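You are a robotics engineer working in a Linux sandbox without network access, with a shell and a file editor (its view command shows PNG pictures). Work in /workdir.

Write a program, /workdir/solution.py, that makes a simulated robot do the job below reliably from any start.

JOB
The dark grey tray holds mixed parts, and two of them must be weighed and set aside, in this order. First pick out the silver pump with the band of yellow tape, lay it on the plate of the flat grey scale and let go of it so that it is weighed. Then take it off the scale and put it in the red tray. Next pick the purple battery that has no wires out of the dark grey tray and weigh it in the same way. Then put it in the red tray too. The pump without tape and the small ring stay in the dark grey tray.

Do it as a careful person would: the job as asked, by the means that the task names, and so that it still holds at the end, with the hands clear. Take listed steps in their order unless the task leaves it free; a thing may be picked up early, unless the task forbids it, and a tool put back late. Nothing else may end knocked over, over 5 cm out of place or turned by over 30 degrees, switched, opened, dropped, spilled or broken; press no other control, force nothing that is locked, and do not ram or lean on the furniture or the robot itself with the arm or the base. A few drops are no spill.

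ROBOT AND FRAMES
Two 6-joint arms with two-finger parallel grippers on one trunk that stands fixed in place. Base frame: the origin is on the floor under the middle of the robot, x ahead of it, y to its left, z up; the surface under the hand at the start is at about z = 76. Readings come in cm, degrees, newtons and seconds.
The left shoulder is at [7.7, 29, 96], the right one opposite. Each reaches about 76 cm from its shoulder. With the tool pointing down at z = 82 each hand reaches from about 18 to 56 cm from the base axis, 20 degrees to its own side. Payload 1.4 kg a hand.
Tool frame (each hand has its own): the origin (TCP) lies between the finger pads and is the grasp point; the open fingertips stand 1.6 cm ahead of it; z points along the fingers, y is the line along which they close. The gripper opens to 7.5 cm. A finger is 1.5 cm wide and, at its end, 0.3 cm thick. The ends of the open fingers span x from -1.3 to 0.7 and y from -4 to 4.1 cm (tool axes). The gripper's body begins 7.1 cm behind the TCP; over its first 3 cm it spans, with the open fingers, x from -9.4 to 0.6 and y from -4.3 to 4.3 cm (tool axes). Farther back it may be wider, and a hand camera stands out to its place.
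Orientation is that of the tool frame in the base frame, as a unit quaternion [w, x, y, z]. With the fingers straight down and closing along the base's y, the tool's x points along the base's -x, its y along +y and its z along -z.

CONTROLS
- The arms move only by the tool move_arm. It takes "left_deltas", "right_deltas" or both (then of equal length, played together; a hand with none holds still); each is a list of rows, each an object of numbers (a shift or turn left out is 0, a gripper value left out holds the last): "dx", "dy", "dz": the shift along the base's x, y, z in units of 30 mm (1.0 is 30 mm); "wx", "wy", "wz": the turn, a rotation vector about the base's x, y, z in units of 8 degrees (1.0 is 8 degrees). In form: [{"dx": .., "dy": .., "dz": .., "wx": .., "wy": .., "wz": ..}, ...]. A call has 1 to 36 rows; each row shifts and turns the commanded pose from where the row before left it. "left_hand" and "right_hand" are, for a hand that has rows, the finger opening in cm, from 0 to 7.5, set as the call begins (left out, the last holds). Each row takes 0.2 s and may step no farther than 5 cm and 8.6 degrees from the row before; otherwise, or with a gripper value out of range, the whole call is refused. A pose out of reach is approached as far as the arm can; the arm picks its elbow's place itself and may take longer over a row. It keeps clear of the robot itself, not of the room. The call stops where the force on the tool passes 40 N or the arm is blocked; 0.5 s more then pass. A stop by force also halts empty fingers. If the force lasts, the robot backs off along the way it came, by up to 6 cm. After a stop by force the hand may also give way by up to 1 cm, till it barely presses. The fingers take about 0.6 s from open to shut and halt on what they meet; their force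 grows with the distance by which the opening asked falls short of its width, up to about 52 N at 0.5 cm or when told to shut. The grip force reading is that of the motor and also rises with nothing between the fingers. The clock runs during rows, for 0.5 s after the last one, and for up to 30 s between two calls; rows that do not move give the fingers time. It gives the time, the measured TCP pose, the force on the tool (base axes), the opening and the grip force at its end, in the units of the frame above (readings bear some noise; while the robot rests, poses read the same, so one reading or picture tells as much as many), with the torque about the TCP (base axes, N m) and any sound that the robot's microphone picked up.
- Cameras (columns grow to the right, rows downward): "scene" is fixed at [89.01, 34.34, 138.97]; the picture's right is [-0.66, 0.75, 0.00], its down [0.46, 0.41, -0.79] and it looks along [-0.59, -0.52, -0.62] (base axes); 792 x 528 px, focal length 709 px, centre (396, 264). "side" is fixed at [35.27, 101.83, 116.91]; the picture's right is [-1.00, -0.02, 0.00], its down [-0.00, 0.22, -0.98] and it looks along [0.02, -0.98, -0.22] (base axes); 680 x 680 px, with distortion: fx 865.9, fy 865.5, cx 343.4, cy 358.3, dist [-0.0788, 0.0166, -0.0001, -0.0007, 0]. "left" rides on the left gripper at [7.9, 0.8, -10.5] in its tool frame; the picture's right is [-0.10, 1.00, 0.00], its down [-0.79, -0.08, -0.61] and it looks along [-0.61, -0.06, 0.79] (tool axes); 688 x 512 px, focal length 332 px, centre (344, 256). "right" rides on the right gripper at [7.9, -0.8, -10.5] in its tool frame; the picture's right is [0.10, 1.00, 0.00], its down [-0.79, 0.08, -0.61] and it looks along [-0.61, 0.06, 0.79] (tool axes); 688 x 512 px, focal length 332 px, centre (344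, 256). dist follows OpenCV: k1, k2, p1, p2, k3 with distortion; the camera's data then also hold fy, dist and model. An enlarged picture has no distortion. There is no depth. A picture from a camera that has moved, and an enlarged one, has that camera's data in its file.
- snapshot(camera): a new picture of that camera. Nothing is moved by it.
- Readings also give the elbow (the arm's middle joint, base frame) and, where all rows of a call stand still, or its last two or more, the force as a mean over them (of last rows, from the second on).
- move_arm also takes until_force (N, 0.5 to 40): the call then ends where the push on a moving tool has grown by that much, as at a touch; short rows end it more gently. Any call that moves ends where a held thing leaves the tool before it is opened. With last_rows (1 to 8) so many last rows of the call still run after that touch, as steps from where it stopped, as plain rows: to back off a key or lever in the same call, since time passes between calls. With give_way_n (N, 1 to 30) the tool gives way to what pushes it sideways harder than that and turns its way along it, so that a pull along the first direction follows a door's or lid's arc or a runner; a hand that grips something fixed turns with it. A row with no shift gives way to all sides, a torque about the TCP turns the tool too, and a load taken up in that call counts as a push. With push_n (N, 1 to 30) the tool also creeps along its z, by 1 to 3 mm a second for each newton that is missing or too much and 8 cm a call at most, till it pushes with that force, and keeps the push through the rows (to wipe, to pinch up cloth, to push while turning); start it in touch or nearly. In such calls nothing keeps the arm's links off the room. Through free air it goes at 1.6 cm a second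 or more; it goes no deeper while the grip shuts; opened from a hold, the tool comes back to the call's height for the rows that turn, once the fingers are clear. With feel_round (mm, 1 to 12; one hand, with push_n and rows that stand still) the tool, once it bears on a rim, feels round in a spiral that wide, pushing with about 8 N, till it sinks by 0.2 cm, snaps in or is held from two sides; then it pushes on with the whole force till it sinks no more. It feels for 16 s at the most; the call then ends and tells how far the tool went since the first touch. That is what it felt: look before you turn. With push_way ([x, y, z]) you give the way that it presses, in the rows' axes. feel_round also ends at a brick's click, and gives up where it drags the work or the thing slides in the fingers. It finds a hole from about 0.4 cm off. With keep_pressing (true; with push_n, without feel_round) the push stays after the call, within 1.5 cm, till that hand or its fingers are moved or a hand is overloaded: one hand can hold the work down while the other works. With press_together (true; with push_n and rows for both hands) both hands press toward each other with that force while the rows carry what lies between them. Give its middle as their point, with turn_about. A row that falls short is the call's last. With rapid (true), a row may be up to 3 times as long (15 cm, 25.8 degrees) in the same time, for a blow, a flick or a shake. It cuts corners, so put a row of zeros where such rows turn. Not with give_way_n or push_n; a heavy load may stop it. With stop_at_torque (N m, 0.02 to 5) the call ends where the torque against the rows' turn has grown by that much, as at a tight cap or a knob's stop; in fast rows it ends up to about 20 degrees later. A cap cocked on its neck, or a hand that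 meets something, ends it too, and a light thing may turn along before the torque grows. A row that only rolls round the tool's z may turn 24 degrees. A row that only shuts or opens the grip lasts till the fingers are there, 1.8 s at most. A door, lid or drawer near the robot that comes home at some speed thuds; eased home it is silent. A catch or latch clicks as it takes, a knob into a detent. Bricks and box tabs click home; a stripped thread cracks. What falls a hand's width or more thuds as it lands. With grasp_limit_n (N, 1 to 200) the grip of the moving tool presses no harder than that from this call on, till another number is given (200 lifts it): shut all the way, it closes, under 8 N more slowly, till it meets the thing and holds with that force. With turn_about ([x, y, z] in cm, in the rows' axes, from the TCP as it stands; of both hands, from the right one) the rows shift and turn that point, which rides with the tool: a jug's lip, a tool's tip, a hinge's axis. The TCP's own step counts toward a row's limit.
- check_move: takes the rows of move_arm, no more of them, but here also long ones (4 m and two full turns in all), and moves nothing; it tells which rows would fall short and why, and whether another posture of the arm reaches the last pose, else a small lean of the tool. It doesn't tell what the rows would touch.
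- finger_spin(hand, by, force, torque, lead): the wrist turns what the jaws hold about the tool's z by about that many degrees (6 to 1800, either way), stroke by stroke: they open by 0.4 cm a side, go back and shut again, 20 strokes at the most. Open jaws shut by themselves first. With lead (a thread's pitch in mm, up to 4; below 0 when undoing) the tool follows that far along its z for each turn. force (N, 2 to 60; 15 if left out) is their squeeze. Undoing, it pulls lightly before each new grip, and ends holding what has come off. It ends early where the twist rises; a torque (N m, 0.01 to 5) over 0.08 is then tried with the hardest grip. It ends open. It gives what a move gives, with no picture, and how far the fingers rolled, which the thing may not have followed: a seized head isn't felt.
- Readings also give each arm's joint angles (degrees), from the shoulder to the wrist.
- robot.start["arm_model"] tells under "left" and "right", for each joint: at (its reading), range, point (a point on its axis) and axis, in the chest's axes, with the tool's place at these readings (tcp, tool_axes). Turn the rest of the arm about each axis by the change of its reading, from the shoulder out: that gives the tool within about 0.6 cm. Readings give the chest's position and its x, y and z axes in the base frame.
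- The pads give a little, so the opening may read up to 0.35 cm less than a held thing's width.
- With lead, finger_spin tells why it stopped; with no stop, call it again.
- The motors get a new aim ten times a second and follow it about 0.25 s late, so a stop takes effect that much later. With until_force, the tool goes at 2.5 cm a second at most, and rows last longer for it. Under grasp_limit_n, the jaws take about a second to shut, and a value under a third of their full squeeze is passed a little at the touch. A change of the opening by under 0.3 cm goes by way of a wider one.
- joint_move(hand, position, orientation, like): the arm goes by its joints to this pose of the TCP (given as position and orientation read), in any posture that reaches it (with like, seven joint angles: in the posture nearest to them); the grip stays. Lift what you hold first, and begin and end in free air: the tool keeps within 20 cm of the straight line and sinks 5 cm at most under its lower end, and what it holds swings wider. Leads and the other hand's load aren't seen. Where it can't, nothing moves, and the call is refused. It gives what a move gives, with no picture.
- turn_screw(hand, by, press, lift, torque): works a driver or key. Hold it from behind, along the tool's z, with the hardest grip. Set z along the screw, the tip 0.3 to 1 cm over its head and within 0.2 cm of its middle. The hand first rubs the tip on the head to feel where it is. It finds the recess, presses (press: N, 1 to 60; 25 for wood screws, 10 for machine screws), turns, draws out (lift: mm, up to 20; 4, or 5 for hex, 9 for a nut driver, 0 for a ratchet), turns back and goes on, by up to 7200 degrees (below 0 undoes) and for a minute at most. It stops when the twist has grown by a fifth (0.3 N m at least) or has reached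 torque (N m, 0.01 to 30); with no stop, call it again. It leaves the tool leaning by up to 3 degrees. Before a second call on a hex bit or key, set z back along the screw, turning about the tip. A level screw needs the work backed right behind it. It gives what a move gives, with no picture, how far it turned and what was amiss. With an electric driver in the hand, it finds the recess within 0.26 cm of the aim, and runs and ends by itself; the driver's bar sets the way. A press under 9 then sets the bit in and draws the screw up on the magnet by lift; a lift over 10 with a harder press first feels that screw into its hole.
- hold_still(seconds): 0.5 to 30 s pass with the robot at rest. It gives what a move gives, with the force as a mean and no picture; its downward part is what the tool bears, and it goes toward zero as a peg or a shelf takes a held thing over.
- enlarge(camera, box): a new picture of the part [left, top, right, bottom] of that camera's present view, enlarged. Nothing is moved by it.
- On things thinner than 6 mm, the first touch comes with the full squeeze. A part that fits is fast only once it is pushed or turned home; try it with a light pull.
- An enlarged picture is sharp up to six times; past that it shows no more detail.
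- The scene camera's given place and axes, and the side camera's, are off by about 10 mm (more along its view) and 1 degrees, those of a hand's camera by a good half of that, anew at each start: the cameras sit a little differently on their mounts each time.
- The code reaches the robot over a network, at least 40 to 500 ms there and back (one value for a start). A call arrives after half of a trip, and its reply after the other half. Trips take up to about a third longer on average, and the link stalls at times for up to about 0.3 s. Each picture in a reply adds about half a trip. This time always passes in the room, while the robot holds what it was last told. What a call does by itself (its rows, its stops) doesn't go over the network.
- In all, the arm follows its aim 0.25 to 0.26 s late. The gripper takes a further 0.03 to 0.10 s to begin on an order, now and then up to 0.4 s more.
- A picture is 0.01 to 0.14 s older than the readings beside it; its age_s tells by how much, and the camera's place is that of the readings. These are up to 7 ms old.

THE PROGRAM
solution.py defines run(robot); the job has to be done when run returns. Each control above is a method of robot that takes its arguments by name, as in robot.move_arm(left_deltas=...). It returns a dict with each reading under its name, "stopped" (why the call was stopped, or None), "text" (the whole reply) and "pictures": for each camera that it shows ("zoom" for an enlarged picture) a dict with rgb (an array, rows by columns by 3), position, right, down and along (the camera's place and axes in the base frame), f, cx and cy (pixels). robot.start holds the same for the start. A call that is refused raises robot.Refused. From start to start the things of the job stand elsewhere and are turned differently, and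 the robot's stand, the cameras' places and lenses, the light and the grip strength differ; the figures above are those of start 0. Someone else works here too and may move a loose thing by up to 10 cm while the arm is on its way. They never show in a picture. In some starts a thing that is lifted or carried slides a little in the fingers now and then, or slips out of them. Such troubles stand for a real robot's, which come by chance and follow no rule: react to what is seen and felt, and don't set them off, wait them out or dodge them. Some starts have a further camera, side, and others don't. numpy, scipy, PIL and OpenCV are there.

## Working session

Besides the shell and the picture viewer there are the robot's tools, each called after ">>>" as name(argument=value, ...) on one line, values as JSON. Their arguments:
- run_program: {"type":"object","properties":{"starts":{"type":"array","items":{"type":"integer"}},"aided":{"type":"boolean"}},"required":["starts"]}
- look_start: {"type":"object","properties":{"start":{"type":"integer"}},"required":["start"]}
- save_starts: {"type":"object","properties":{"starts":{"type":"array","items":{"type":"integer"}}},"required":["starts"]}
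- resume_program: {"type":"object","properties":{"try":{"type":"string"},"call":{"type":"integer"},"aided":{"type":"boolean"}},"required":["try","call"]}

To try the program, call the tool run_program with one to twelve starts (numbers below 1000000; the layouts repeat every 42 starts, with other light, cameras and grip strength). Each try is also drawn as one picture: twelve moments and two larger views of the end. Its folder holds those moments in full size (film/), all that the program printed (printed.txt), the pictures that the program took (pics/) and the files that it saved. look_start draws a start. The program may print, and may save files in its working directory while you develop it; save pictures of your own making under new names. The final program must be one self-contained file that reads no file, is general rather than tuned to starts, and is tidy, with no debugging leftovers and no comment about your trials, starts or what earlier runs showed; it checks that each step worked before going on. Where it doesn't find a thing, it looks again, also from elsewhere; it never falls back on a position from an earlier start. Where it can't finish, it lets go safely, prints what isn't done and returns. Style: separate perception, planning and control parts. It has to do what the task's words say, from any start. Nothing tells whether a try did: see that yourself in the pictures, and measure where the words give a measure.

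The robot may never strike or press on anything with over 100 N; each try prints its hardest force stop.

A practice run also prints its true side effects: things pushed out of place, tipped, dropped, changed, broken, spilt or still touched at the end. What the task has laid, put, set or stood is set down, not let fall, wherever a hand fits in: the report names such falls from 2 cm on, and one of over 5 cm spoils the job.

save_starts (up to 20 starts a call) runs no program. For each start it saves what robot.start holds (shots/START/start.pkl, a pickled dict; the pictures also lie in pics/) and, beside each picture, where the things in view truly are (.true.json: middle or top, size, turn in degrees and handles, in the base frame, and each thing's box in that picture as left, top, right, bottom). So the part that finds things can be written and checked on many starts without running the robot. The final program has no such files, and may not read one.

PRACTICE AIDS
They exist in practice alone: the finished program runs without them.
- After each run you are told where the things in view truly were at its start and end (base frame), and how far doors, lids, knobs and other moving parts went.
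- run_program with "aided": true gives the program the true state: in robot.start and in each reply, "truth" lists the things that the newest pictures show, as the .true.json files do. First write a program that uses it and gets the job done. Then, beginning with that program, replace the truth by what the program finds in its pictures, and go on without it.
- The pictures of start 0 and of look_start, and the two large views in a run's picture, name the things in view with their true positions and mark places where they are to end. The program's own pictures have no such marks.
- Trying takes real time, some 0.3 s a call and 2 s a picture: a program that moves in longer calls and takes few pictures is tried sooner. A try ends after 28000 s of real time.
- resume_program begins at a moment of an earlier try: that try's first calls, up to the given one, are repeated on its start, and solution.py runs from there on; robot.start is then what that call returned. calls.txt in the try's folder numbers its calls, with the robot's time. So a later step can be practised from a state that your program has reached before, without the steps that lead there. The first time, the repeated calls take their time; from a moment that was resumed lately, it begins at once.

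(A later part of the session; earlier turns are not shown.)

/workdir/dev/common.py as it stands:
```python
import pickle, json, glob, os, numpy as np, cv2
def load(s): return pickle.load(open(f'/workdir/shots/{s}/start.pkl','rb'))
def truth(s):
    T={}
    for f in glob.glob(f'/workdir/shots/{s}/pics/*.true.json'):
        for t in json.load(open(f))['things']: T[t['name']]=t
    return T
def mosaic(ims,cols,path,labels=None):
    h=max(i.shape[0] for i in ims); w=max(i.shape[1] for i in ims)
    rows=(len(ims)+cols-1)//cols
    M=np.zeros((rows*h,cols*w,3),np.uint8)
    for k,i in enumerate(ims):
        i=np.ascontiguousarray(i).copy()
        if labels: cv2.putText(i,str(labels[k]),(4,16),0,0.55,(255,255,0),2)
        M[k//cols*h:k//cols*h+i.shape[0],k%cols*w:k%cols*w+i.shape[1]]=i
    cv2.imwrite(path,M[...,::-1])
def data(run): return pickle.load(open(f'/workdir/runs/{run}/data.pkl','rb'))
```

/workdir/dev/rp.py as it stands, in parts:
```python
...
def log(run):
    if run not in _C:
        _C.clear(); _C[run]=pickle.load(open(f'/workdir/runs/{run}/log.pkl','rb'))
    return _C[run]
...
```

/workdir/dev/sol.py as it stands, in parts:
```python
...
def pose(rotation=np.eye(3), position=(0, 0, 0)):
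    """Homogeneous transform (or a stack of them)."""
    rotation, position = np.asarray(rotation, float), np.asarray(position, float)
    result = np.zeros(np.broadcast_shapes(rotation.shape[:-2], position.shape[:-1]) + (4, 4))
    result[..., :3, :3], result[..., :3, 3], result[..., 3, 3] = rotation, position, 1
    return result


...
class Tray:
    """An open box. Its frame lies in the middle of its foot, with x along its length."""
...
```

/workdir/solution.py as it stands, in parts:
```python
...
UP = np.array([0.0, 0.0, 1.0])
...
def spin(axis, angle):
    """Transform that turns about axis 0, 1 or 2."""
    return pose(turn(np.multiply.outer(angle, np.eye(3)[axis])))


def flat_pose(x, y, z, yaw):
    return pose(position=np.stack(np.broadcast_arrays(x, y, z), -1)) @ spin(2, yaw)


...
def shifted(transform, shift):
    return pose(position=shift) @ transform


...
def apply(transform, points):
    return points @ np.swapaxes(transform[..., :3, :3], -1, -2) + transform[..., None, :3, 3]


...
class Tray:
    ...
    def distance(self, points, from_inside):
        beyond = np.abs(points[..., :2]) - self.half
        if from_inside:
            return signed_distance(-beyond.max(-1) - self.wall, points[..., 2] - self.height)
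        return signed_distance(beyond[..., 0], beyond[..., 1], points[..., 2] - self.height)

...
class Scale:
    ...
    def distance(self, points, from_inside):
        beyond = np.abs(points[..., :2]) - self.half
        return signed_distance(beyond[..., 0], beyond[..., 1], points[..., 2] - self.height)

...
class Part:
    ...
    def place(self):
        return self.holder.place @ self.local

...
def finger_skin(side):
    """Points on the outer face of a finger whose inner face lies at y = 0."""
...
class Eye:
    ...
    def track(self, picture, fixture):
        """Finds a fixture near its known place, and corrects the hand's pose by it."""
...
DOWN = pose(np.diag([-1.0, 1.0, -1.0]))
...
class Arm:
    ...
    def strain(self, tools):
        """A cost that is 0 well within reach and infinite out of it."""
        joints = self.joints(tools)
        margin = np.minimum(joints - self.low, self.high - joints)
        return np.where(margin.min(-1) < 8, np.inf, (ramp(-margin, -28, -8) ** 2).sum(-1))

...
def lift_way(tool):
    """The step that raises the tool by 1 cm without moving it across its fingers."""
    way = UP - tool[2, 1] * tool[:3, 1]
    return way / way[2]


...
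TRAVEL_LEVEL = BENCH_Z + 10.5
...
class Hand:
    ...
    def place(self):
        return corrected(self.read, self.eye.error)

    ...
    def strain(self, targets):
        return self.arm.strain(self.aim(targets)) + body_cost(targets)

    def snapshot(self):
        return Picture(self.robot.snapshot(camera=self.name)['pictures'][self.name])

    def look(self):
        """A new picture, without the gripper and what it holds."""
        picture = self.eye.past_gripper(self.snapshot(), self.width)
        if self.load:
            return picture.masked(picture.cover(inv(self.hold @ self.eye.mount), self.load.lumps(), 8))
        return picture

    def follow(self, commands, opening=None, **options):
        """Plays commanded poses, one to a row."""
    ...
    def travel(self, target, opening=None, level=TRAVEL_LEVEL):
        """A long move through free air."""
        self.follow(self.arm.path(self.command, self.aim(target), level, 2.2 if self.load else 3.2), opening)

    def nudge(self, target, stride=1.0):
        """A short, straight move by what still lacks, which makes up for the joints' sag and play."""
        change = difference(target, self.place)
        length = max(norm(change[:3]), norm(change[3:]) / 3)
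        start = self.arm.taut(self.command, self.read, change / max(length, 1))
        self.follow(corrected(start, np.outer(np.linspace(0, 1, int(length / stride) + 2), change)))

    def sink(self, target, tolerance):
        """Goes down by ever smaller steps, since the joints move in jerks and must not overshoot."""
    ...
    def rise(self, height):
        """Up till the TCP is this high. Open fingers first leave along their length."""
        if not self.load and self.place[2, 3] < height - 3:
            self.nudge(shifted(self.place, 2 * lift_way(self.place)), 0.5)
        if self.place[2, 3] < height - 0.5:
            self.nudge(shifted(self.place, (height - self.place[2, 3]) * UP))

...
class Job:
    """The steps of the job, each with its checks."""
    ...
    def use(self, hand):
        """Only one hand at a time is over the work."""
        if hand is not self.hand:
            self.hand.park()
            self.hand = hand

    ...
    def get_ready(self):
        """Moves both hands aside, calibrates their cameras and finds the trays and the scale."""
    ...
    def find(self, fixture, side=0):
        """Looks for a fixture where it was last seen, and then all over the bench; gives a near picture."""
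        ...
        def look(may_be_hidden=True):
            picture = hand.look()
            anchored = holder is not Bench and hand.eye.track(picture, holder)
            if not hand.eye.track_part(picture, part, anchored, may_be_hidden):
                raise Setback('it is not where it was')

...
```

View /tmp/a.png

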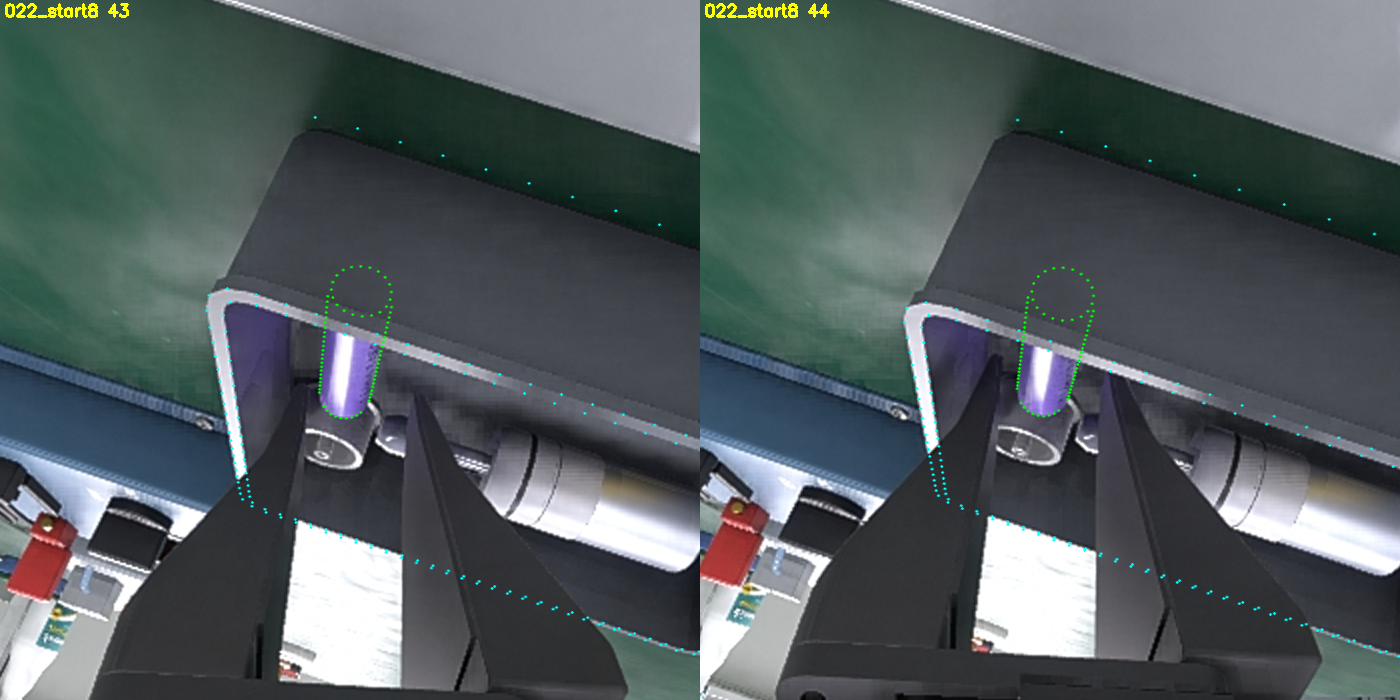

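```bash
cd /workdir; cat > /tmp/exp.py <<'EOF'


def run(robot):
    job = Job(robot)
    job.get_ready()
    tray = job.scene.target
    job.find(tray)
    opening = 2.2
    def truth():
        return [(t['centre'], t['yaw']) for t in robot.snapshot(camera=job.hand.name).get('truth', []) if t['name'] == 'reject tray']
    def tool_for(flip, side, roll, pitch, gap, height):
        T = flat_pose(0, 0, 0, flip) @ spin(0, roll * side) @ spin(1, -pitch) @ DOWN
        pts = np.vstack([apply(T, finger_skin(k) + [0, k * opening / 2, 0]) for k in (1, -1)])
        T = shifted(T, [0, 0, tray.floor + height - pts[:, 2].min()])
        pts = np.vstack([apply(T, finger_skin(k) + [0, k * opening / 2, 0]) for k in (1, -1)])
        way = flat_pose(0, 0, 0, flip)[:3, 1] * side
        s = 0
        while tray.distance(pts + s * way, True).min() > gap:
            s += 0.02
        return shifted(T, s * way), way
    def report(tag):
        hand = job.hand
        ok = hand.eye.track(hand.look(), tray)
        out = []
        for k in (1, -1):
            pts = apply(inv(tray.place) @ hand.place, finger_skin(k) + [0, k * hand.width / 2, 0])
            d = tray.distance(pts, True)
            out.append('wall %.2f (tip %.2f) at z%.1f floor %.2f' % (d.min(), d[:4].min(), finger_skin(k)[d.argmin(), 2], pts[:, 2].min() - tray.floor))
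        print(tag, ok, out, truth(), flush=True)
    n = 0
    for roll, pitch in [(15, 30), (15, 30), (15, 10), (15, 10), (5, 30), (5, 10), (22, 30), (22, 10), (10, 20), (10, 20)]:
        n += 1
        best = []
        for hand in job.hands:
            for flip in (0, 90, 180, 270):
                for side in (1, -1):
                    T, way = tool_for(flip, side, roll, pitch, 0.7, 0.4)
                    c = hand.strain((tray.place @ T)[None])[0] + hand.strain(shifted(tray.place @ T, 6 * UP)[None])[0]
                    best.append((c + (side != (1 if n % 2 else -1)) * 2 + (hand is not job.hand), hand, T, way))
        c, hand, T, way = min(best, key=lambda b: b[0])
        if not np.isfinite(c):
            continue
        job.use(hand)
        def at(h):
            return shifted(tray.place @ T, h * lift_way(tray.place @ T))
        hand.travel(at(7), opening)
        hand.eye.track(hand.look(), tray)
        hand.nudge(at(4))
        hand.eye.track(hand.look(), tray)
        hand.nudge(at(1.2))
        hand.eye.track(hand.look(), tray)
        hand.sink(at(0), 0.1)
        print('== roll', roll, 'pitch', pitch, hand.name, 'tool', np.round(T[:3, 2], 2), np.round(way, 1))
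        report('free')
        w = tray.place[:3, :3] @ way
        hand.follow([shifted(hand.command, s * w) for s in np.arange(0.1, 1.9, 0.1)])
        report('wall')
        hand.follow([shifted(hand.command, s * w) for s in np.arange(0.1, 0.5, 0.1)])
        report('wall')
        hand.nudge(shifted(hand.place, -1.2 * w))
        hand.follow([shifted(hand.command, -s * UP) for s in np.arange(0.1, 2.2, 0.1)])
        report('floor')
        hand.follow([shifted(hand.command, 2 * UP)])
        hand.rise(TRAVEL_LEVEL)
EOF
cat src/[1-5]0*.py /tmp/exp.py > solution.py; python3 -c "
import json
for s in (0,1,2,3,4,5,6,8,9,10):
    t=json.load(open(f'shots/{s}/pics/000_scene.true.json'))
    t=t if isinstance(t,list) else t.get('things',t)
    print(s,[(x['centre'],x['yaw'],x.get('size')) for x in t if x['name']=='reject tray'])
"
```

```text
0 [([53.4, -25.7, 78.0], 158.0, [11.5, 15.0, 4.0])]
1 [([50.3, -40.9, 78.0], 50.0, [11.5, 15.0, 4.0])]
2 [([28.1, -16.5, 78.0], 1.0, [11.5, 15.0, 4.0])]
3 [([49.5, -29.4, 78.0], 154.0, [11.5, 15.0, 4.0])]
4 [([55.9, -29.8, 78.0], 141.0, [11.5, 15.0, 4.0])]
5 [([56.8, -29.0, 78.0], 61.0, [11.5, 15.0, 4.0])]
6 [([57.7, -18.5, 78.0], -67.0, [11.5, 15.0, 4.0])]
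8 [([58.2, -38.2, 78.0], -85.0, [11.5, 15.0, 4.0])]
9 [([48.7, -21.3, 78.0], 141.0, [11.5, 15.0, 4.0])]
10 [([37.7, -35.3, 78.0], -121.0, [11.5, 15.0, 4.0])]
```

>>> run_program(starts=[9], aided=true)

```text
start 9: the program ran to its end; ended at 502 s after 294 calls; force stops 0; side effects: reject tray was pushed out of place; picture: runs/023_start9/film.png
truly, at the start (base frame, cm): yellow-taped pump middle [45.0, 14.5, 77.5], turned -4.0 degrees; bench scale pan top [54.8, 0.0, 77.8], turned -90.0 degrees; reject tray middle [48.7, -21.3, 78.0], turned 141.0 degrees; bare battery cell middle [50.4, 16.9, 77.0], turned -89.0 degrees; bench scale tare button middle [44.4, -5.5, 77.9], slid to -0.0 (shut 0.0, open 0.2); bench scale middle [53.0, 0.0, 76.9], turned -90.0 degrees; tester vent valve middle [57.6, 51.3, 80.9], turned to 0.0 degrees (shut 0.0, open 90.0); tester run button middle [57.6, 56.7, 80.2], slid to -0.0 (shut 0.0, open 0.3); bare pump middle [44.4, 19.6, 77.5], turned 0.0 degrees; pump tray middle [45.0, 17.0, 78.0], turned -90.0 degrees; charger power switch middle [57.6, 30.0, 80.5], turned to 0.0 degrees (shut 0.0, open 90.0); spare bottle collar middle [50.6, 21.1, 77.1], turned -90.0 degrees; charger contact slide middle [64.0, 38.6, 81.4], slid to 1.6 (shut 0.0, open 1.6)
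truly, at the end (base frame, cm): yellow-taped pump middle [45.0, 14.5, 77.5], turned -4.0 degrees; bench scale pan top [54.8, 0.0, 77.8], turned -90.0 degrees; reject tray middle [35.3, -17.0, 78.0], turned 150.0 degrees; bare battery cell middle [50.4, 16.9, 77.0], turned -89.0 degrees; bench scale tare button middle [44.4, -5.5, 77.9], slid to -0.0 (shut 0.0, open 0.2); laid-out set's intake weight middle [69.9, -10.8, 76.7], turned 90.0 degrees; bench scale middle [53.0, 0.0, 76.9], turned -90.0 degrees; intake tube middle [70.7, -5.7, 76.8]; laid-out set's lamp plate middle [74.7, -6.2, 76.2], turned 0.0 degrees; laid-out set's bottle collar middle [71.7, -0.9, 77.4], turned 143.0 degrees; bare pump middle [44.4, 19.6, 77.5], turned 0.0 degrees; red stop button middle [86.0, -22.2, 81.7], slid to -0.0 (shut 0.0, open 0.3); counter zero button middle [86.0, -27.2, 81.7], slid to -0.0 (shut 0.0, open 0.3); feed tube middle [73.4, 2.6, 77.6]; screw carton middle [79.0, -45.0, 80.9], turned -148.0 degrees; green start button middle [86.0, -17.5, 81.7], slid to -0.0 (shut 0.0, open 0.3)
truly, parts that move: bench scale tare button slides from 0 (shut) to 2 (open) mm: -0 at the start, -0 to -0 on the way, -0 at the end; tester vent valve turns from 0 (shut) to 90 (open) degrees: 0 at the start, 0 to 0 on the way, 0 at the end; tester run button slides from 0 (shut) to 3 (open) mm: -0 at the start, -0 to -0 on the way, -0 at the end; charger power switch turns from 0 (shut) to 90 (open) degrees: 0 at the start, 0 to 0 on the way, 0 at the end; charger contact slide slides from 0 (shut) to 16 (open) mm: 16 at the start, 16 to 16 on the way, 16 at the end; red stop button slides from 0 (shut) to 3 (open) mm: -0 at the start, -0 to -0 on the way, -0 at the end; counter zero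 button slides from 0 (shut) to 3 (open) mm: -0 at the start, -0 to -0 on the way, -0 at the end; green start button slides from 0 (shut) to 3 (open) mm: -0 at the start, -0 to -0 on the way, -0 at the end
8.0], 150.0)]
floor False ['wall 2.68 (tip 2.68) at z1.6 floor -0.15', 'wall -0.38 (tip -0.10) at z-1.6 floor 0.13'] [([35.3, -17.0, 78.0], 150.0)]
== roll 22 pitch 30 right tool [ 0.5   0.32 -0.8 ] [0. 1. 0.]
free False ['wall 0.66 (tip 0.66) at z1.6 floor 1.56', 'wall 3.24 (tip 3.24) at z1.6 floor 0.49'] [([35.3, -17.0, 78.0], 150.0)]
wall False ['wall -1.19 (tip -1.19) at z1.6 floor 0.71', 'wall 1.38 (tip 1.38) at z1.6 floor -0.39'] [([35.3, -17.0, 78.0], 150.0)]
wall False ['wall -1.70 (tip -1.70) at z1.6 floor 0.71', 'wall 0.87 (tip 0.87) at z1.6 floor -0.39'] [([35.3, -17.0, 78.0], 150.0)]
floor False ['wall -1.50 (tip -1.50) at z1.6 floor 0.52', 'wall 0.96 (tip 0.96) at z1.6 floor -0.70'] [([35.3, -17.0, 78.0], 150.0)]
== roll 22 pitch 10 right tool [ 0.17 -0.37 -0.91] [-0. -1. -0.]
free False ['wall 3.30 (tip 3.30) at z1.6 floor 0.42', 'wall 0.69 (tip 0.69) at z1.6 floor 1.47'] [([35.3, -17.0, 78.0], 150.0)]
wall False ['wall 1.51 (tip 1.51) at z1.6 floor 0.35', 'wall -1.10 (tip -1.10) at z1.6 floor 1.41'] [([35.3, -17.0, 78.0], 150.0)]
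wall False ['wall 1.11 (tip 1.11) at z1.6 floor 0.32', 'wall -1.49 (tip -1.49) at z1.6 floor 1.38'] [([35.3, -17.0, 78.0], 150.0)]
floor False ['wall 1.80 (tip 1.80) at z1.6 floor 0.13', 'wall -0.76 (tip -0.76) at z1.6 floor 1.22'] [([35.3, -17.0, 78.0], 150.0)]
== roll 10 pitch 20 right tool [ 0.34  0.16 -0.93] [0. 1. 0.]
free False ['wall 0.71 (tip 0.71) at z1.6 floor 0.98', 'wall 3.48 (tip 3.48) at z1.6 floor 0.48'] [([35.3, -17.0, 78.0], 150.0)]
wall False ['wall -0.78 (tip -0.78) at z1.6 floor 0.25', 'wall 1.99 (tip 1.99) at z1.6 floor -0.23'] [([35.3, -17.0, 78.0], 150.0)]
wall False ['wall -1.09 (tip -1.09) at z1.6 floor 0.24', 'wall 1.68 (tip 1.68) at z1.6 floor -0.24'] [([35.3, -17.0, 78.0], 150.0)]
floor False ['wall -0.87 (tip -0.87) at z1.6 floor 0.03', 'wall 1.84 (tip 1.84) at z1.6 floor -0.53'] [([35.3, -17.0, 78.0], 150.0)]
== roll 10 pitch 20 right tool [ 0.34 -0.16 -0.93] [-0. -1. -0.]
free False ['wall 3.45 (tip 3.45) at z1.6 floor 0.47', 'wall 0.71 (tip 0.71) at z1.6 floor 0.98'] [([35.3, -17.0, 78.0], 150.0)]
wall False ['wall 1.83 (tip 1.83) at z1.6 floor 0.12', 'wall -0.91 (tip -0.91) at z1.6 floor 0.61'] [([35.3, -17.0, 78.0], 150.0)]
wall False ['wall 1.47 (tip 1.47) at z1.6 floor 0.12', 'wall -1.28 (tip -1.28) at z1.6 floor 0.61'] [([35.3, -17.0, 78.0], 150.0)]
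floor False ['wall 2.16 (tip 2.16) at z1.6 floor 0.01', 'wall -0.58 (tip -0.58) at z1.6 floor 0.54'] [([35.3, -17.0, 78.0], 150.0)]
```

```bash
cd /workdir; head -22 runs/023_start9/printed.txt | cut -c1-200
```

```text
== roll 15 pitch 30 right tool [ 0.5   0.22 -0.84] [0. 1. 0.]
free False ['wall 0.68 (tip 0.68) at z1.6 floor 1.10', 'wall 3.36 (tip 3.36) at z1.6 floor 0.38'] [([39.1, -19.1, 78.0], 142.0)]
wall False ['wall -0.84 (tip -0.84) at z1.6 floor 0.49', 'wall 1.84 (tip 1.84) at z1.6 floor -0.24'] [([38.6, -18.8, 78.0], 144.0)]
wall False ['wall -1.09 (tip -1.09) at z1.6 floor 0.45', 'wall 1.60 (tip 1.60) at z1.6 floor -0.26'] [([38.4, -18.7, 78.0], 145.0)]
floor False ['wall -1.01 (tip -1.01) at z1.6 floor 0.28', 'wall 1.62 (tip 1.62) at z1.6 floor -0.55'] [([38.4, -18.7, 78.0], 145.0)]
== roll 15 pitch 30 right tool [ 0.5  -0.22 -0.84] [-0. -1. -0.]
free False ['wall 3.67 (tip 3.67) at z1.6 floor 0.49', 'wall 0.96 (tip 0.96) at z1.6 floor 1.19'] [([38.4, -18.7, 78.0], 145.0)]
wall False ['wall 1.56 (tip 1.56) at z1.6 floor 0.65', 'wall -1.14 (tip -1.14) at z1.6 floor 1.38'] [([38.4, -18.7, 78.0], 145.0)]
wall False ['wall 1.12 (tip 1.12) at z1.6 floor 0.66', 'wall -1.59 (tip -1.59) at z1.6 floor 1.39'] [([38.4, -18.7, 78.0], 145.0)]
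floor False ['wall 1.90 (tip 1.90) at z1.6 floor 0.18', 'wall -0.80 (tip -0.80) at z1.6 floor 0.94'] [([38.4, -18.7, 78.0], 145.0)]
== roll 15 pitch 10 right tool [ 0.25 -0.17 -0.95] [ 1. -0.  0.]
free False ['wall 0.79 (tip 0.79) at z1.6 floor 1.16', 'wall 2.28 (tip 3.50) at z-2.9 floor 0.44'] [([38.4, -18.7, 78.0], 145.0)]
wall False ['wall -0.93 (tip -0.93) at z1.6 floor 1.01', 'wall 1.77 (tip 1.77) at z1.6 floor 0.29'] [([38.4, -18.7, 78.0], 145.0)]
wall False ['wall -1.35 (tip -1.35) at z1.6 floor 1.06', 'wall 1.36 (tip 1.36) at z1.6 floor 0.34'] [([38.4, -18.7, 78.0], 145.0)]
floor False ['wall -0.78 (tip -0.78) at z1.6 floor 0.67', 'wall 1.64 (tip 1.91) at z-2.9 floor -0.10'] [([38.4, -18.7, 78.0], 145.0)]
== roll 15 pitch 10 right tool [ 0.17 -0.25 -0.95] [-0. -1. -0.]
free False ['wall 3.46 (tip 3.46) at z1.6 floor 0.48', 'wall 0.75 (tip 0.75) at z1.6 floor 1.21'] [([38.4, -18.7, 78.0], 145.0)]
wall False ['wall 1.64 (tip 1.64) at z1.6 floor 0.34', 'wall -1.06 (tip -1.06) at z1.6 floor 1.07'] [([38.4, -18.7, 78.0], 145.0)]
wall False ['wall 1.24 (tip 1.24) at z1.6 floor 0.33', 'wall -1.46 (tip -1.46) at z1.6 floor 1.06'] [([38.4, -18.7, 78.0], 145.0)]
floor False ['wall 1.98 (tip 1.98) at z1.6 floor 0.03', 'wall -0.71 (tip -0.71) at z1.6 floor 0.79'] [([38.4, -18.7, 78.0], 145.0)]
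== roll 5 pitch 30 right tool [ 0.5   0.08 -0.86] [0. 1. 0.]
free False ['wall 0.34 (tip 1.12) at z-2.2 floor 0.45', 'wall 3.90 (tip 3.90) at z1.6 floor 0.37'] [([37.6, -18.1, 78.0], 146.0)]
```

```bash
cd /workdir; python3 - <<'EOF'
s=open('/tmp/exp.py').read()
s=s.replace("""        hand.travel(at(7), opening)
        hand.eye.track(hand.look(), tray)
""","""        hand.travel(at(7), opening)
        if not hand.eye.track(hand.look(), tray):
            job.find(tray)
            continue
""").replace("[(15, 30), (15, 30),","[(15, 30), (15, 30), (15, 30),").replace("print(tag, ok, out, truth(), flush=True)","print(tag, ok, out, truth(), file=LOG, flush=True)").replace("np.round(way, 1))","np.round(way, 1), file=LOG)").replace("    n = 0\n","    n = 0\n    LOG = open('exp.txt', 'w')\n")
open('/tmp/exp.py','w').write(s)
EOF
cat src/[1-5]0*.py /tmp/exp.py > solution.py
```

```text
(no output)
```

>>> run_program(starts=[0], aided=true)

```text
start 0: the program ran to its end; ended at 458 s after 304 calls; force stops 0; side effects: reject tray was pushed out of place; picture: runs/024_start0/film.png
truly, at the start (base frame, cm): yellow-taped pump middle [45.0, 9.5, 77.5], turned -4.0 degrees; bench scale pan top [54.8, -5.0, 77.8], turned -90.0 degrees; reject tray middle [53.4, -25.7, 78.0], turned 158.0 degrees; bare battery cell middle [50.4, 11.9, 77.0], turned -89.0 degrees; bare pump middle [44.4, 14.6, 77.5], turned 0.0 degrees; bench scale tare button middle [44.4, -10.5, 77.9], slid to -0.0 (shut 0.0, open 0.2); pump tray middle [45.0, 12.0, 78.0], turned -90.0 degrees; spare bottle collar middle [50.6, 16.1, 77.1], turned -90.0 degrees; bench scale middle [53.0, -5.0, 76.9], turned -90.0 degrees; charger power switch middle [57.6, 25.0, 80.5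], turned to 0.0 degrees (shut 0.0, open 90.0); charger contact slide middle [64.0, 33.6, 81.4], slid to 1.6 (shut 0.0, open 1.6)
truly, at the end (base frame, cm): yellow-taped pump middle [45.0, 9.5, 77.5], turned -4.0 degrees; bench scale pan top [54.8, -5.0, 77.8], turned -90.0 degrees; reject tray middle [59.8, -26.3, 78.0], turned 159.0 degrees; bare battery cell middle [50.4, 11.9, 77.0], turned -89.0 degrees; laid-out set's intake weight middle [69.9, -15.8, 76.7], turned 90.0 degrees; intake tube middle [70.7, -10.7, 76.8]; bench scale tare button middle [44.4, -10.5, 77.9], slid to -0.0 (shut 0.0, open 0.2); counter zero button middle [86.0, -32.2, 81.7], slid to -0.0 (shut 0.0, open 0.3); laid-out set's lamp plate middle [74.7, -11.2, 76.2], turned 0.0 degrees; red stop button middle [86.0, -27.2, 81.7], slid to -0.0 (shut 0.0, open 0.3); screw carton middle [79.0, -50.0, 80.9], turned -148.0 degrees; bench scale middle [53.0, -5.0, 76.9], turned -90.0 degrees; green start button middle [86.0, -22.5, 81.7], slid to -0.0 (shut 0.0, open 0.3); laid-out set's bottle collar middle [71.7, -5.9, 77.4], turned 143.0 degrees; line mains switch middle [86.4, -17.5, 82.4], turned to 90.0 degrees (shut 0.0, open 90.0); feed tube middle [73.4, -2.4, 77.6]
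truly, parts that move: bench scale tare button slides from 0 (shut) to 2 (open) mm: -0 at the start, -0 to -0 on the way, -0 at the end; charger power switch turns from 0 (shut) to 90 (open) degrees: 0 at the start, 0 to 0 on the way, 0 at the end; charger contact slide slides from 0 (shut) to 16 (open) mm: 16 at the start, 16 to 16 on the way, 16 at the end; tester vent valve turns from 0 (shut) to 90 (open) degrees: 0 at the start, 0 to 0 on the way, 0 at the end; tester run button slides from 0 (shut) to 3 (open) mm: -0 at the start, -0 to -0 on the way, -0 at the end; red stop button slides from 0 (shut) to 3 (open) mm: -0 at the start, -0 to -0 on the way, -0 at the end; green start button slides from 0 (shut) to 3 (open) mm: -0 at the start, -0 to -0 on the way, -0 at the end; counter zero button slides from 0 (shut) to 3 (open) mm: -0 at the start, -0 to -0 on the way, -0 at the end
```

```bash
cd /workdir; cut -c1-200 runs/024_start0/exp.txt
```

```text
== roll 15 pitch 30 right tool [ 0.22 -0.5  -0.84] [ 1. -0.  0.]
free True ['wall 0.79 (tip 0.79) at z1.6 floor 1.11', 'wall 2.83 (tip 3.52) at z-4.9 floor 0.39'] [([53.4, -25.7, 78.0], 158.0)]
wall True ['wall -0.01 (tip -0.01) at z1.6 floor 1.08', 'wall 2.71 (tip 2.71) at z1.6 floor 0.39'] [([53.7, -25.2, 78.0], 158.0)]
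wall True ['wall -0.06 (tip -0.06) at z1.6 floor 1.09', 'wall 2.66 (tip 2.66) at z1.6 floor 0.40'] [([53.8, -24.8, 78.0], 158.0)]
floor True ['wall 0.22 (tip 0.22) at z1.6 floor 0.70', 'wall 2.92 (tip 2.92) at z1.6 floor -0.04'] [([53.9, -24.7, 78.0], 158.0)]
== roll 15 pitch 30 right tool [ 0.5  -0.22 -0.84] [-0. -1. -0.]
free True ['wall 3.18 (tip 3.18) at z1.6 floor 0.40', 'wall 0.49 (tip 0.49) at z1.6 floor 1.12'] [([53.9, -24.7, 78.0], 158.0)]
wall True ['wall 2.66 (tip 2.66) at z1.6 floor 0.18', 'wall -0.05 (tip -0.05) at z1.6 floor 0.89'] [([54.6, -25.0, 78.0], 158.0)]
wall True ['wall 2.66 (tip 2.66) at z1.6 floor 0.22', 'wall -0.05 (tip -0.05) at z1.6 floor 0.92'] [([54.9, -25.1, 78.0], 158.0)]
floor True ['wall 2.69 (tip 2.69) at z1.6 floor 0.01', 'wall -0.01 (tip -0.01) at z1.6 floor 0.80'] [([54.9, -25.1, 78.0], 158.0)]
== roll 15 pitch 30 right tool [ 0.22 -0.5  -0.84] [ 1. -0.  0.]
free True ['wall 0.60 (tip 0.60) at z1.6 floor 0.98', 'wall 2.82 (tip 3.34) at z-4.9 floor 0.25'] [([54.9, -25.1, 78.0], 158.0)]
wall True ['wall -0.10 (tip -0.10) at z1.6 floor 0.80', 'wall 2.64 (tip 2.64) at z1.6 floor 0.09'] [([55.2, -24.5, 78.0], 158.0)]
wall True ['wall -0.10 (tip -0.10) at z1.6 floor 0.85', 'wall 2.64 (tip 2.64) at z1.6 floor 0.14'] [([55.3, -24.2, 78.0], 158.0)]
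floor True ['wall 0.10 (tip 0.10) at z1.6 floor 0.69', 'wall 2.83 (tip 2.83) at z1.6 floor -0.07'] [([55.3, -24.2, 78.0], 158.0)]
== roll 15 pitch 10 right tool [ 0.17 -0.25 -0.95] [-0. -1. -0.]
free True ['wall 3.40 (tip 3.40) at z1.6 floor 0.47', 'wall 0.66 (tip 0.66) at z1.6 floor 1.19'] [([55.3, -24.2, 78.0], 158.0)]
wall True ['wall 2.68 (tip 2.68) at z1.6 floor 0.56', 'wall -0.07 (tip -0.07) at z1.6 floor 1.27'] [([56.1, -24.6, 78.0], 157.0)]
wall True ['wall 2.69 (tip 2.69) at z1.6 floor 0.60', 'wall -0.06 (tip -0.06) at z1.6 floor 1.31'] [([56.5, -24.8, 78.0], 157.0)]
floor True ['wall 2.98 (tip 2.98) at z1.6 floor 0.01', 'wall 0.25 (tip 0.25) at z1.6 floor 0.78'] [([56.6, -24.8, 78.0], 158.0)]
== roll 15 pitch 10 right tool [ 0.25 -0.17 -0.95] [ 1. -0.  0.]
free True ['wall 0.67 (tip 0.67) at z1.6 floor 1.05', 'wall 2.08 (tip 3.41) at z-2.9 floor 0.33'] [([56.6, -24.8, 78.0], 158.0)]
wall True ['wall -0.09 (tip -0.09) at z1.6 floor 1.03', 'wall 1.92 (tip 2.64) at z-2.2 floor 0.32'] [([56.8, -24.2, 78.0], 157.0)]
wall True ['wall -0.07 (tip -0.07) at z1.6 floor 1.01', 'wall 1.91 (tip 2.66) at z-2.2 floor 0.30'] [([57.0, -23.9, 78.0], 157.0)]
floor True ['wall 0.05 (tip 0.05) at z1.6 floor 0.66', 'wall 1.73 (tip 2.74) at z-2.9 floor -0.08'] [([57.0, -23.9, 78.0], 157.0)]
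== roll 5 pitch 30 right tool [ 0.5  -0.08 -0.86] [-0. -1. -0.]
free True ['wall 4.23 (tip 4.23) at z1.6 floor 0.53', 'wall 0.87 (tip 1.41) at z-2.2 floor 0.75'] [([57.0, -23.9, 78.0], 157.0)]
wall True ['wall 3.25 (tip 3.25) at z1.6 floor 0.60', 'wall 0.01 (tip 0.40) at z-1.6 floor 0.79'] [([57.4, -24.2, 78.0], 159.0)]
wall True ['wall 3.21 (tip 3.21) at z1.6 floor 0.65', 'wall -0.00 (tip 0.37) at z-1.6 floor 0.84'] [([57.7, -24.3, 78.0], 159.0)]
floor True ['wall 3.68 (tip 3.68) at z1.6 floor 0.01', 'wall 0.33 (tip 0.85) at z-2.2 floor 0.25'] [([57.7, -24.4, 78.0], 160.0)]
== roll 22 pitch 30 right tool [ 0.5  -0.32 -0.8 ] [-0. -1. -0.]
free True ['wall 2.98 (tip 2.98) at z1.6 floor 0.31', 'wall 0.36 (tip 0.36) at z1.6 floor 1.40'] [([57.7, -24.4, 78.0], 160.0)]
wall True ['wall 2.54 (tip 2.54) at z1.6 floor 0.00', 'wall -0.07 (tip -0.07) at z1.6 floor 1.04'] [([58.4, -24.6, 78.0], 160.0)]
wall True ['wall 2.54 (tip 2.54) at z1.6 floor 0.08', 'wall -0.07 (tip -0.07) at z1.6 floor 1.12'] [([58.8, -24.7, 78.0], 159.0)]
floor True ['wall 2.74 (tip 2.74) at z1.6 floor -0.02', 'wall 0.16 (tip 0.16) at z1.6 floor 1.11'] [([58.9, -24.7, 78.0], 159.0)]
== roll 22 pitch 10 right tool [ 0.17 -0.37 -0.91] [-0. -1. -0.]
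free True ['wall 3.32 (tip 3.32) at z1.6 floor 0.45', 'wall 0.71 (tip 0.71) at z1.6 floor 1.51'] [([58.9, -24.7, 78.0], 159.0)]
wall True ['wall 2.58 (tip 2.58) at z1.6 floor 0.47', 'wall -0.04 (tip -0.04) at z1.6 floor 1.52'] [([59.7, -25.1, 78.0], 160.0)]
wall True ['wall 2.57 (tip 2.57) at z1.6 floor 0.51', 'wall -0.05 (tip -0.05) at z1.6 floor 1.56'] [([60.1, -25.2, 78.0], 160.0)]
floor True ['wall 2.78 (tip 2.78) at z1.6 floor 0.09', 'wall 0.20 (tip 0.20) at z1.6 floor 1.21'] [([60.1, -25.2, 78.0], 160.0)]
== roll 10 pitch 20 right tool [-0.16 -0.34 -0.93] [-1.  0. -0.]
free True ['wall 2.44 (tip 3.32) at z-1.6 floor 0.51', 'wall 0.72 (tip 0.77) at z-1.6 floor 0.96'] [([60.1, -25.2, 78.0], 160.0)]
wall True ['wall 2.47 (tip 3.16) at z-1.6 floor 0.04', 'wall 0.20 (tip 0.37) at z-1.6 floor 0.44'] [([60.1, -25.4, 78.0], 160.0)]
wall True ['wall 2.47 (tip 3.14) at z-1.6 floor 0.03', 'wall 0.16 (tip 0.34) at z-1.6 floor 0.43'] [([60.0, -25.7, 78.0], 160.0)]
floor True ['wall 2.40 (tip 3.07) at z-1.6 floor -0.00', 'wall 0.19 (tip 0.29) at z-1.6 floor 0.46'] [([59.9, -25.9, 78.0], 160.0)]
== roll 10 pitch 20 right tool [-0.16 -0.34 -0.93] [-1.  0. -0.]
free True ['wall 2.38 (tip 3.36) at z-1.6 floor 0.44', 'wall 0.64 (tip 0.67) at z-1.6 floor 0.92'] [([59.9, -25.9, 78.0], 160.0)]
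wall True ['wall 2.38 (tip 3.11) at z-1.6 floor -0.00', 'wall 0.18 (tip 0.35) at z-1.6 floor 0.41'] [([59.9, -25.9, 78.0], 160.0)]
wall True ['wall 2.36 (tip 3.11) at z-1.6 floor 0.02', 'wall 0.17 (tip 0.35) at z-1.6 floor 0.42'] [([59.9, -26.2, 78.0], 160.0)]
floor True ['wall 2.39 (tip 3.07) at z-1.6 floor -0.03', 'wall 0.20 (tip 0.31) at z-1.6 floor 0.42'] [([59.8, -26.3, 78.0], 160.0)]
```

```bash
cd /workdir/dev; cat > /tmp/cz.py <<'EOF'
import re,glob,pickle,sys,numpy as np
np.set_printoptions(precision=2,suppress=True,linewidth=200)
for d in sorted(glob.glob('/workdir/runs/02[12]_*')):
    L=open(d+'/log.txt').read().split('\n'); M={m[1]:m for m in pickle.load(open(d+'/moves.pkl','rb'))}
    prev=None;plan=None;sink=None
    for l in L:
        if 'PLAN grasp' in l: plan=l
        if '> sink' in l: sink=float(re.search(r'\[\S+ \S+ (\S+)',l).group(1))
        m=re.match(r'\s*\S+ #(\d+) (\w) (\d+) \[(\S+) (\S+) (\S+) .*lag \[(.*?)\] w(\S+) g(\d+)',l)
        if m:
            cur=(int(m.group(1)),np.array([float(m.group(k)) for k in (4,5,6)]),float(m.group(8)),int(m.group(9)),float(m.group(7).split()[2]))
            if prev and m.group(3)=='5' and prev[3]<5 and cur[3]>20 and '-> scale' in plan:
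                a,b=M[prev[0]],M[cur[0]]
                print(d[-11:],plan.split()[3][:4],m.group(2),'zerr %.2f'%(prev[1][2]-sink),'move',cur[1]-prev[1],'lagz %.2f'%prev[4],'dq',b[3]-a[3],'lagq',a[3]-a[2][-1])
            prev=cur
EOF
python3 /tmp/cz.py
```

```text
/021_start1 tape r zerr 0.04 move [-0.12 -0.1  -0.29] lagz 0.71 dq [ 0.01  0.19  0.3  -0.14 -0.    0.05] lagq [-0.1  -0.48 -0.71  0.55 -0.01 -0.23]
/021_start1 bare r zerr -0.01 move [ 0.02 -0.03 -0.02] lagz 0.81 dq [-0.04  0.03 -0.02  0.01  0.01  0.05] lagq [ 0.07 -0.91  0.1   0.1  -0.1   0.06]
021_start11 tape r zerr -0.23 move [ 0.01 -0.02 -0.06] lagz 0.19 dq [ 0.   -0.12  0.41 -0.4   0.06 -0.15] lagq [-0.09 -0.09 -0.24  0.28  0.09  0.28]
021_start11 bare l zerr -0.02 move [0.11 0.02 0.  ] lagz 0.61 dq [-0.11 -0.14  0.29 -0.48 -0.13 -0.1 ] lagq [ 0.21 -0.72  0.06  0.22  0.13 -0.01]
021_start18 tape r zerr -0.04 move [ 0.04 -0.03 -0.09] lagz 0.56 dq [-0.03  0.19 -0.15  0.04  0.08 -0.03] lagq [ 0.26 -0.79  0.23 -0.09 -0.3   0.34]
021_start18 bare r zerr -0.02 move [ 0.04  0.02 -0.02] lagz 0.50 dq [ 0.03  0.14 -0.22  0.05  0.16  0.16] lagq [ 0.02 -0.73  0.42 -0.25 -0.09 -0.14]
021_start20 tape l zerr 0.00 move [-0.06  0.   -0.07] lagz 0.30 dq [ 0.04  0.    0.19 -0.2  -0.01 -0.08] lagq [-0.05 -0.55  0.12  0.17  0.34  0.47]
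021_start20 bare l zerr -0.01 move [ 0.    0.01 -0.02] lagz 0.47 dq [-0.01  0.02  0.02 -0.04 -0.   -0.01] lagq [ 0.11 -0.73  0.23 -0.2  -0.    0.04]
021_start22 tape r zerr -0.20 move [-0.07 -0.05 -0.01] lagz -0.03 dq [ 0.05  0.08 -0.15  0.31  0.03 -0.14] lagq [ 0.06 -0.    0.07 -0.05  0.02  0.18]
021_start22 bare l zerr 0.07 move [ 0.07 -0.08  0.  ] lagz 0.47 dq [ 0.09  0.07 -0.09 -0.12  0.08 -0.08] lagq [-0.05 -0.82  0.28 -0.13 -0.08  0.12]
021_start23 tape r zerr 0.06 move [-0.11 -0.13 -0.29] lagz 0.67 dq [ 0.01  0.22  0.23 -0.05  0.07 -0.05] lagq [ 0.14 -0.83  0.09 -0.07 -0.06 -0.  ]
021_start23 bare r zerr 0.01 move [0.07 0.09 0.01] lagz 0.68 dq [ 0.02  0.07 -0.07 -0.24  0.    0.12] lagq [-0.05 -0.56 -0.45  0.81 -0.09 -0.38]
021_start24 tape l zerr -0.07 move [0.02 0.01 0.01] lagz 0.28 dq [-0.02  0.01 -0.05  0.03 -0.01 -0.02] lagq [ 0.08 -0.4   0.07  0.05  0.24  0.23]
021_start24 tape l zerr 0.02 move [-0.04  0.15 -0.06] lagz 0.02 dq [-0.26 -0.31  0.79 -0.83 -0.37 -0.16] lagq [ 0.47  0.14 -0.68  1.34  0.38  0.17]
021_start24 bare l zerr 0.03 move [-0.07 -0.01 -0.13] lagz 0.92 dq [ 0.    0.02  0.27 -0.24 -0.1   0.01] lagq [-0.1  -0.8  -0.62  1.15 -0.21 -0.33]
/021_start3 tape l zerr -0.06 move [ 0.05 -0.1   0.03] lagz 0.25 dq [ 0.15 -0.04  0.13 -0.41  0.19 -0.04] lagq [-0.22 -0.32 -0.21  0.67 -0.29 -0.22]
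/022_start0 tape l zerr 0.03 move [ 0.05  0.08 -0.11] lagz 0.64 dq [ 0.01  0.01  0.33 -0.54  0.4   0.17] lagq [-0.26 -0.57 -0.69  0.83 -0.73 -0.36]
/022_start0 bare l zerr 0.06 move [ 0.15 -0.03 -0.01] lagz 0.35 dq [-0.02  0.21 -0.34 -0.02  0.07 -0.03] lagq [ 0.18 -0.66  0.32  0.61 -0.03  0.03]
022_start10 tape r zerr -0.03 move [-0.06 -0.02 -0.2 ] lagz 0.66 dq [ 0.01  0.09  0.28 -0.31 -0.09 -0.09] lagq [ 0.08 -0.99  0.41  0.02  0.16 -0.  ]
022_start10 bare r zerr 0.01 move [0.13 0.09 0.04] lagz 0.30 dq [-0.02  0.26 -0.56  0.18 -0.05 -0.09] lagq [ 0.14 -0.3  -0.24  0.83  0.06 -0.07]
022_start13 tape l zerr 0.01 move [ 0.   -0.03 -0.02] lagz 0.61 dq [ 0.12 -0.04  0.21 -0.35  0.28  0.15] lagq [-0.28 -0.73 -0.21  0.41 -0.57 -0.26]
022_start13 bare l zerr 0.02 move [ 0.07 -0.01  0.01] lagz 0.34 dq [-0.05 -0.02  0.09 -0.29 -0.11  0.09] lagq [ 0.13 -0.61  0.35  0.19  0.12  0.02]
022_start15 tape l zerr -0.07 move [ 0.02 -0.06 -0.1 ] lagz 0.58 dq [ 0.09  0.17  0.06 -0.36  0.07 -0.06] lagq [-0.21 -0.67 -0.46  0.73 -0.44 -0.1 ]
022_start15 bare l zerr 0.03 move [0.05 0.02 0.01] lagz 0.64 dq [-0.1   0.02 -0.08 -0.01 -0.15  0.08] lagq [ 0.23 -0.82 -0.01  0.44  0.2   0.14]
022_start17 tape r zerr 0.07 move [-0.05 -0.12 -0.27] lagz 0.74 dq [-0.06  0.26  0.11 -0.06 -0.04 -0.12] lagq [ 0.3  -0.83 -0.08  0.09 -0.09  0.24]
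022_start17 bare r zerr -0.18 move [ 0.03 -0.03  0.  ] lagz 0.56 dq [-0.09 -0.12  0.26 -0.25 -0.15  0.03] lagq [-0.07 -0.85  0.34  0.6  -0.22 -0.24]
022_start21 tape l zerr 0.07 move [ 0.13  0.02 -0.03] lagz 0.66 dq [ 0.13  0.03  0.2  -0.61  0.68  0.28] lagq [-0.16 -0.66 -0.63  1.09 -0.53 -0.29]
022_start21 bare l zerr 0.01 move [ 0.08 -0.01  0.  ] lagz 0.51 dq [-0.05  0.1  -0.15 -0.   -0.11 -0.27] lagq [ 0.09 -0.4  -0.4   0.23  0.45  0.45]
022_start25 tape r zerr 0.08 move [ 0.02 -0.05 -0.17] lagz 0.57 dq [-0.06  0.06  0.27 -0.3   0.02  0.18] lagq [ 0.18 -0.42 -0.41  0.5   0.19 -0.18]
022_start25 bare l zerr 0.05 move [ 0.15 -0.03 -0.12] lagz 0.70 dq [-0.02  0.05  0.39 -1.01  0.06  0.19] lagq [ 0.09 -0.77 -0.12  0.45  0.05 -0.13]
022_start26 tape r zerr 0.08 move [ 0.01 -0.02 -0.24] lagz 0.75 dq [-0.02  0.14  0.28 -0.46 -0.03 -0.14] lagq [ 0.17 -0.61 -0.47  0.5  -0.02  0.39]
022_start26 bare l zerr 0.00 move [-0.1  -0.03 -0.18] lagz 0.77 dq [ 0.08 -0.04  0.54 -0.61  0.06  0.35] lagq [-0.1  -0.69 -0.39  0.48  0.09 -0.29]
022_start27 tape l zerr 0.08 move [ 0.05  0.   -0.03] lagz 0.49 dq [-0.08  0.09 -0.06 -0.09 -0.17 -0.15] lagq [-0.1  -0.72  0.08  0.17 -0.23 -0.15]
022_start27 bare l zerr -0.01 move [-0.03 -0.05 -0.19] lagz 0.86 dq [ 0.09  0.05  0.44 -0.71  0.13  0.28] lagq [-0.13 -0.42 -1.18  1.12 -0.3  -0.36]
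022_start28 tape r zerr 0.03 move [0.01 0.08 0.02] lagz 0.78 dq [ 0.03 -0.13  0.25 -0.39 -0.07 -0.14] lagq [ 0.01 -0.5  -0.71  0.81  0.46  0.49]
022_start28 bare l zerr 0.06 move [ 0.01 -0.04  0.  ] lagz 0.64 dq [-0.01 -0.02  0.02 -0.07 -0.15 -0.  ] lagq [-0.08 -0.69 -0.21  0.35  0.29  0.08]
/022_start4 tape r zerr -0.10 move [0.13 0.11 0.02] lagz 0.53 dq [ 0.01  0.17 -0.35 -0.05  0.09  0.09] lagq [-0.2  -0.84  0.36  0.25 -0.29 -0.03]
/022_start8 tape r zerr 0.06 move [-0.04 -0.02 -0.1 ] lagz 0.68 dq [ 0.01 -0.06  0.34 -0.28  0.    0.01] lagq [ 0.07 -0.95  0.42 -0.3   0.02 -0.19]
/022_start8 bare r zerr 0.08 move [ 0.01  0.02 -0.21] lagz 0.77 dq [-0.   -0.02  0.63 -0.84 -0.03  0.05] lagq [ 0.01 -0.82 -0.03  0.49  0.21 -0.14]
```

```bash
cd /workdir/dev; cat > /tmp/bz.py <<'EOF'
import re,glob,pickle,sys,numpy as np
from rp import *
def P(m):
    x,y,z,yaw,r,p=map(float,m)
    return pose(Rotation.from_euler('ZXY',[yaw,r,-p],degrees=True).as_matrix()@DOWN[:3,:3].T,[x,y,z])
PAT=r'\[(\S+) (\S+) (\S+) yaw(\S+) roll(\S+) pitch(\S+?)\]'
for d in sorted(sum([glob.glob('/workdir/runs/'+a+'_*') for a in sys.argv[1:]],[])):
    L=open(d+'/log.txt').read().split('\n')
    on=False; rows=[]
    for l in L:
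        if 'PLAN grasp bare battery -> scale' in l and not rows: on=True; plan=l
        if not on: continue
        m=re.search(r'track pic\d+ dark grey tray True .*?\((\S+) (\S+) 76.00 y(\S+)',l)
        if m: tray=flat_pose(float(m[1]),float(m[2]),76,float(m[3]))
        m=re.search(r'track_part pic\d+ True \S+ \((\S+) (\S+) (\S+) y(\S+)',l)
        if m: loc=flat_pose(*map(float,m.groups()))
        if '> sink' in l and l.endswith('0.08'): rows=[None]
        m=re.search(r'#\d+ \w \d+ '+PAT+r'.* w(\S+) g(\d+)',l)
        if m and rows:
            T=P(m.groups()[:6]); w=float(m[7])
            rows.append((T,w))
        if 'WATCH' in l and rows: watch=l; break
    if not rows: continue
    rows=rows[1:]; w=rows[0][1]; tr=Tray('a','grey')
    def cl(T,w):
        p=[apply(inv(tray)@T,finger_skin(k)+[0,k*w/2,0]) for k in (1,-1)]
        return min(tr.distance(q,True).min() for q in p),min(q[:,2].min() for q in p)-0.3
    c=np.array([cl(T,w) for T,_ in rows])
    T=rows[-2][0]; b=apply(inv(T)@tray@loc,np.zeros((1,3)))[0]; low=-np.sign(T[2,1])
    b2=apply(inv(rows[-1][0])@tray@loc,np.zeros((1,3)))[0]
    print(d[-11:],re.search(r'\(.(\w+)',plan)[1][0],re.search(r'roll\S+ pitch[\d.]+',plan)[0],'w%.2f'%w,'wall %.2f floor %.2f (open at closed pose %.2f)'%(c[:-1,0].min(),c[:-1,1].min(),c[-1,1]),'towards lower finger %.2f -> %.2f'%(b[1]*low,b2[1]*low), re.search(r"'bare p', .*?\]",watch)[0][10:])
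EOF
PYTHONPATH=. python3 /tmp/bz.py 021 022
```

```text
Traceback (most recent call last):
  File "/tmp/bz.py", line 2, in <module>
    from rp import *
  File "/workdir/dev/rp.py", line 2, in <module>
    from common import *; from sol import *; import sol
    ^^^^^^^^^^^^^^^^^^^^
  File "/workdir/dev/common.py", line 1, in <module>
    import pickle, json, glob, os, numpy as np, cv2
ModuleNotFoundError: No module named 'cv2'
```

```bash
cd /workdir/dev; echo $PYTHONPATH; mv /tmp/bz.py bz.py; python3 bz.py 021 022
```

```text
/021_start1 r roll-15.0 pitch25.0 w2.35 wall 0.35 floor 0.12 (open at closed pose 0.10) towards lower finger -0.10 -> -0.09 [44.4, 9.6, 77.5]Traceback (most recent call last):
  File "/workdir/dev/bz.py", line 31, in <module>
    print(d[-11:],re.search(r'\(.(\w+)',plan)[1][0],re.search(r'roll\S+ pitch[\d.]+',plan)[0],'w%.2f'%w,'wall %.2f floor %.2f (open at closed pose %.2f)'%(c[:-1,0].min(),c[:-1,1].min(),c[-1,1]),'towards lower finger %.2f -> %.2f'%(b[1]*low,b2[1]*low), re.search(r"'bare p', .*?\]",watch)[0][10:])
                                                    ~~~~~~~~~~~~~~~~~~~~~~~~~~~~~~~~~~~~~~^^^
TypeError: 'NoneType' object is not subscriptable
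```

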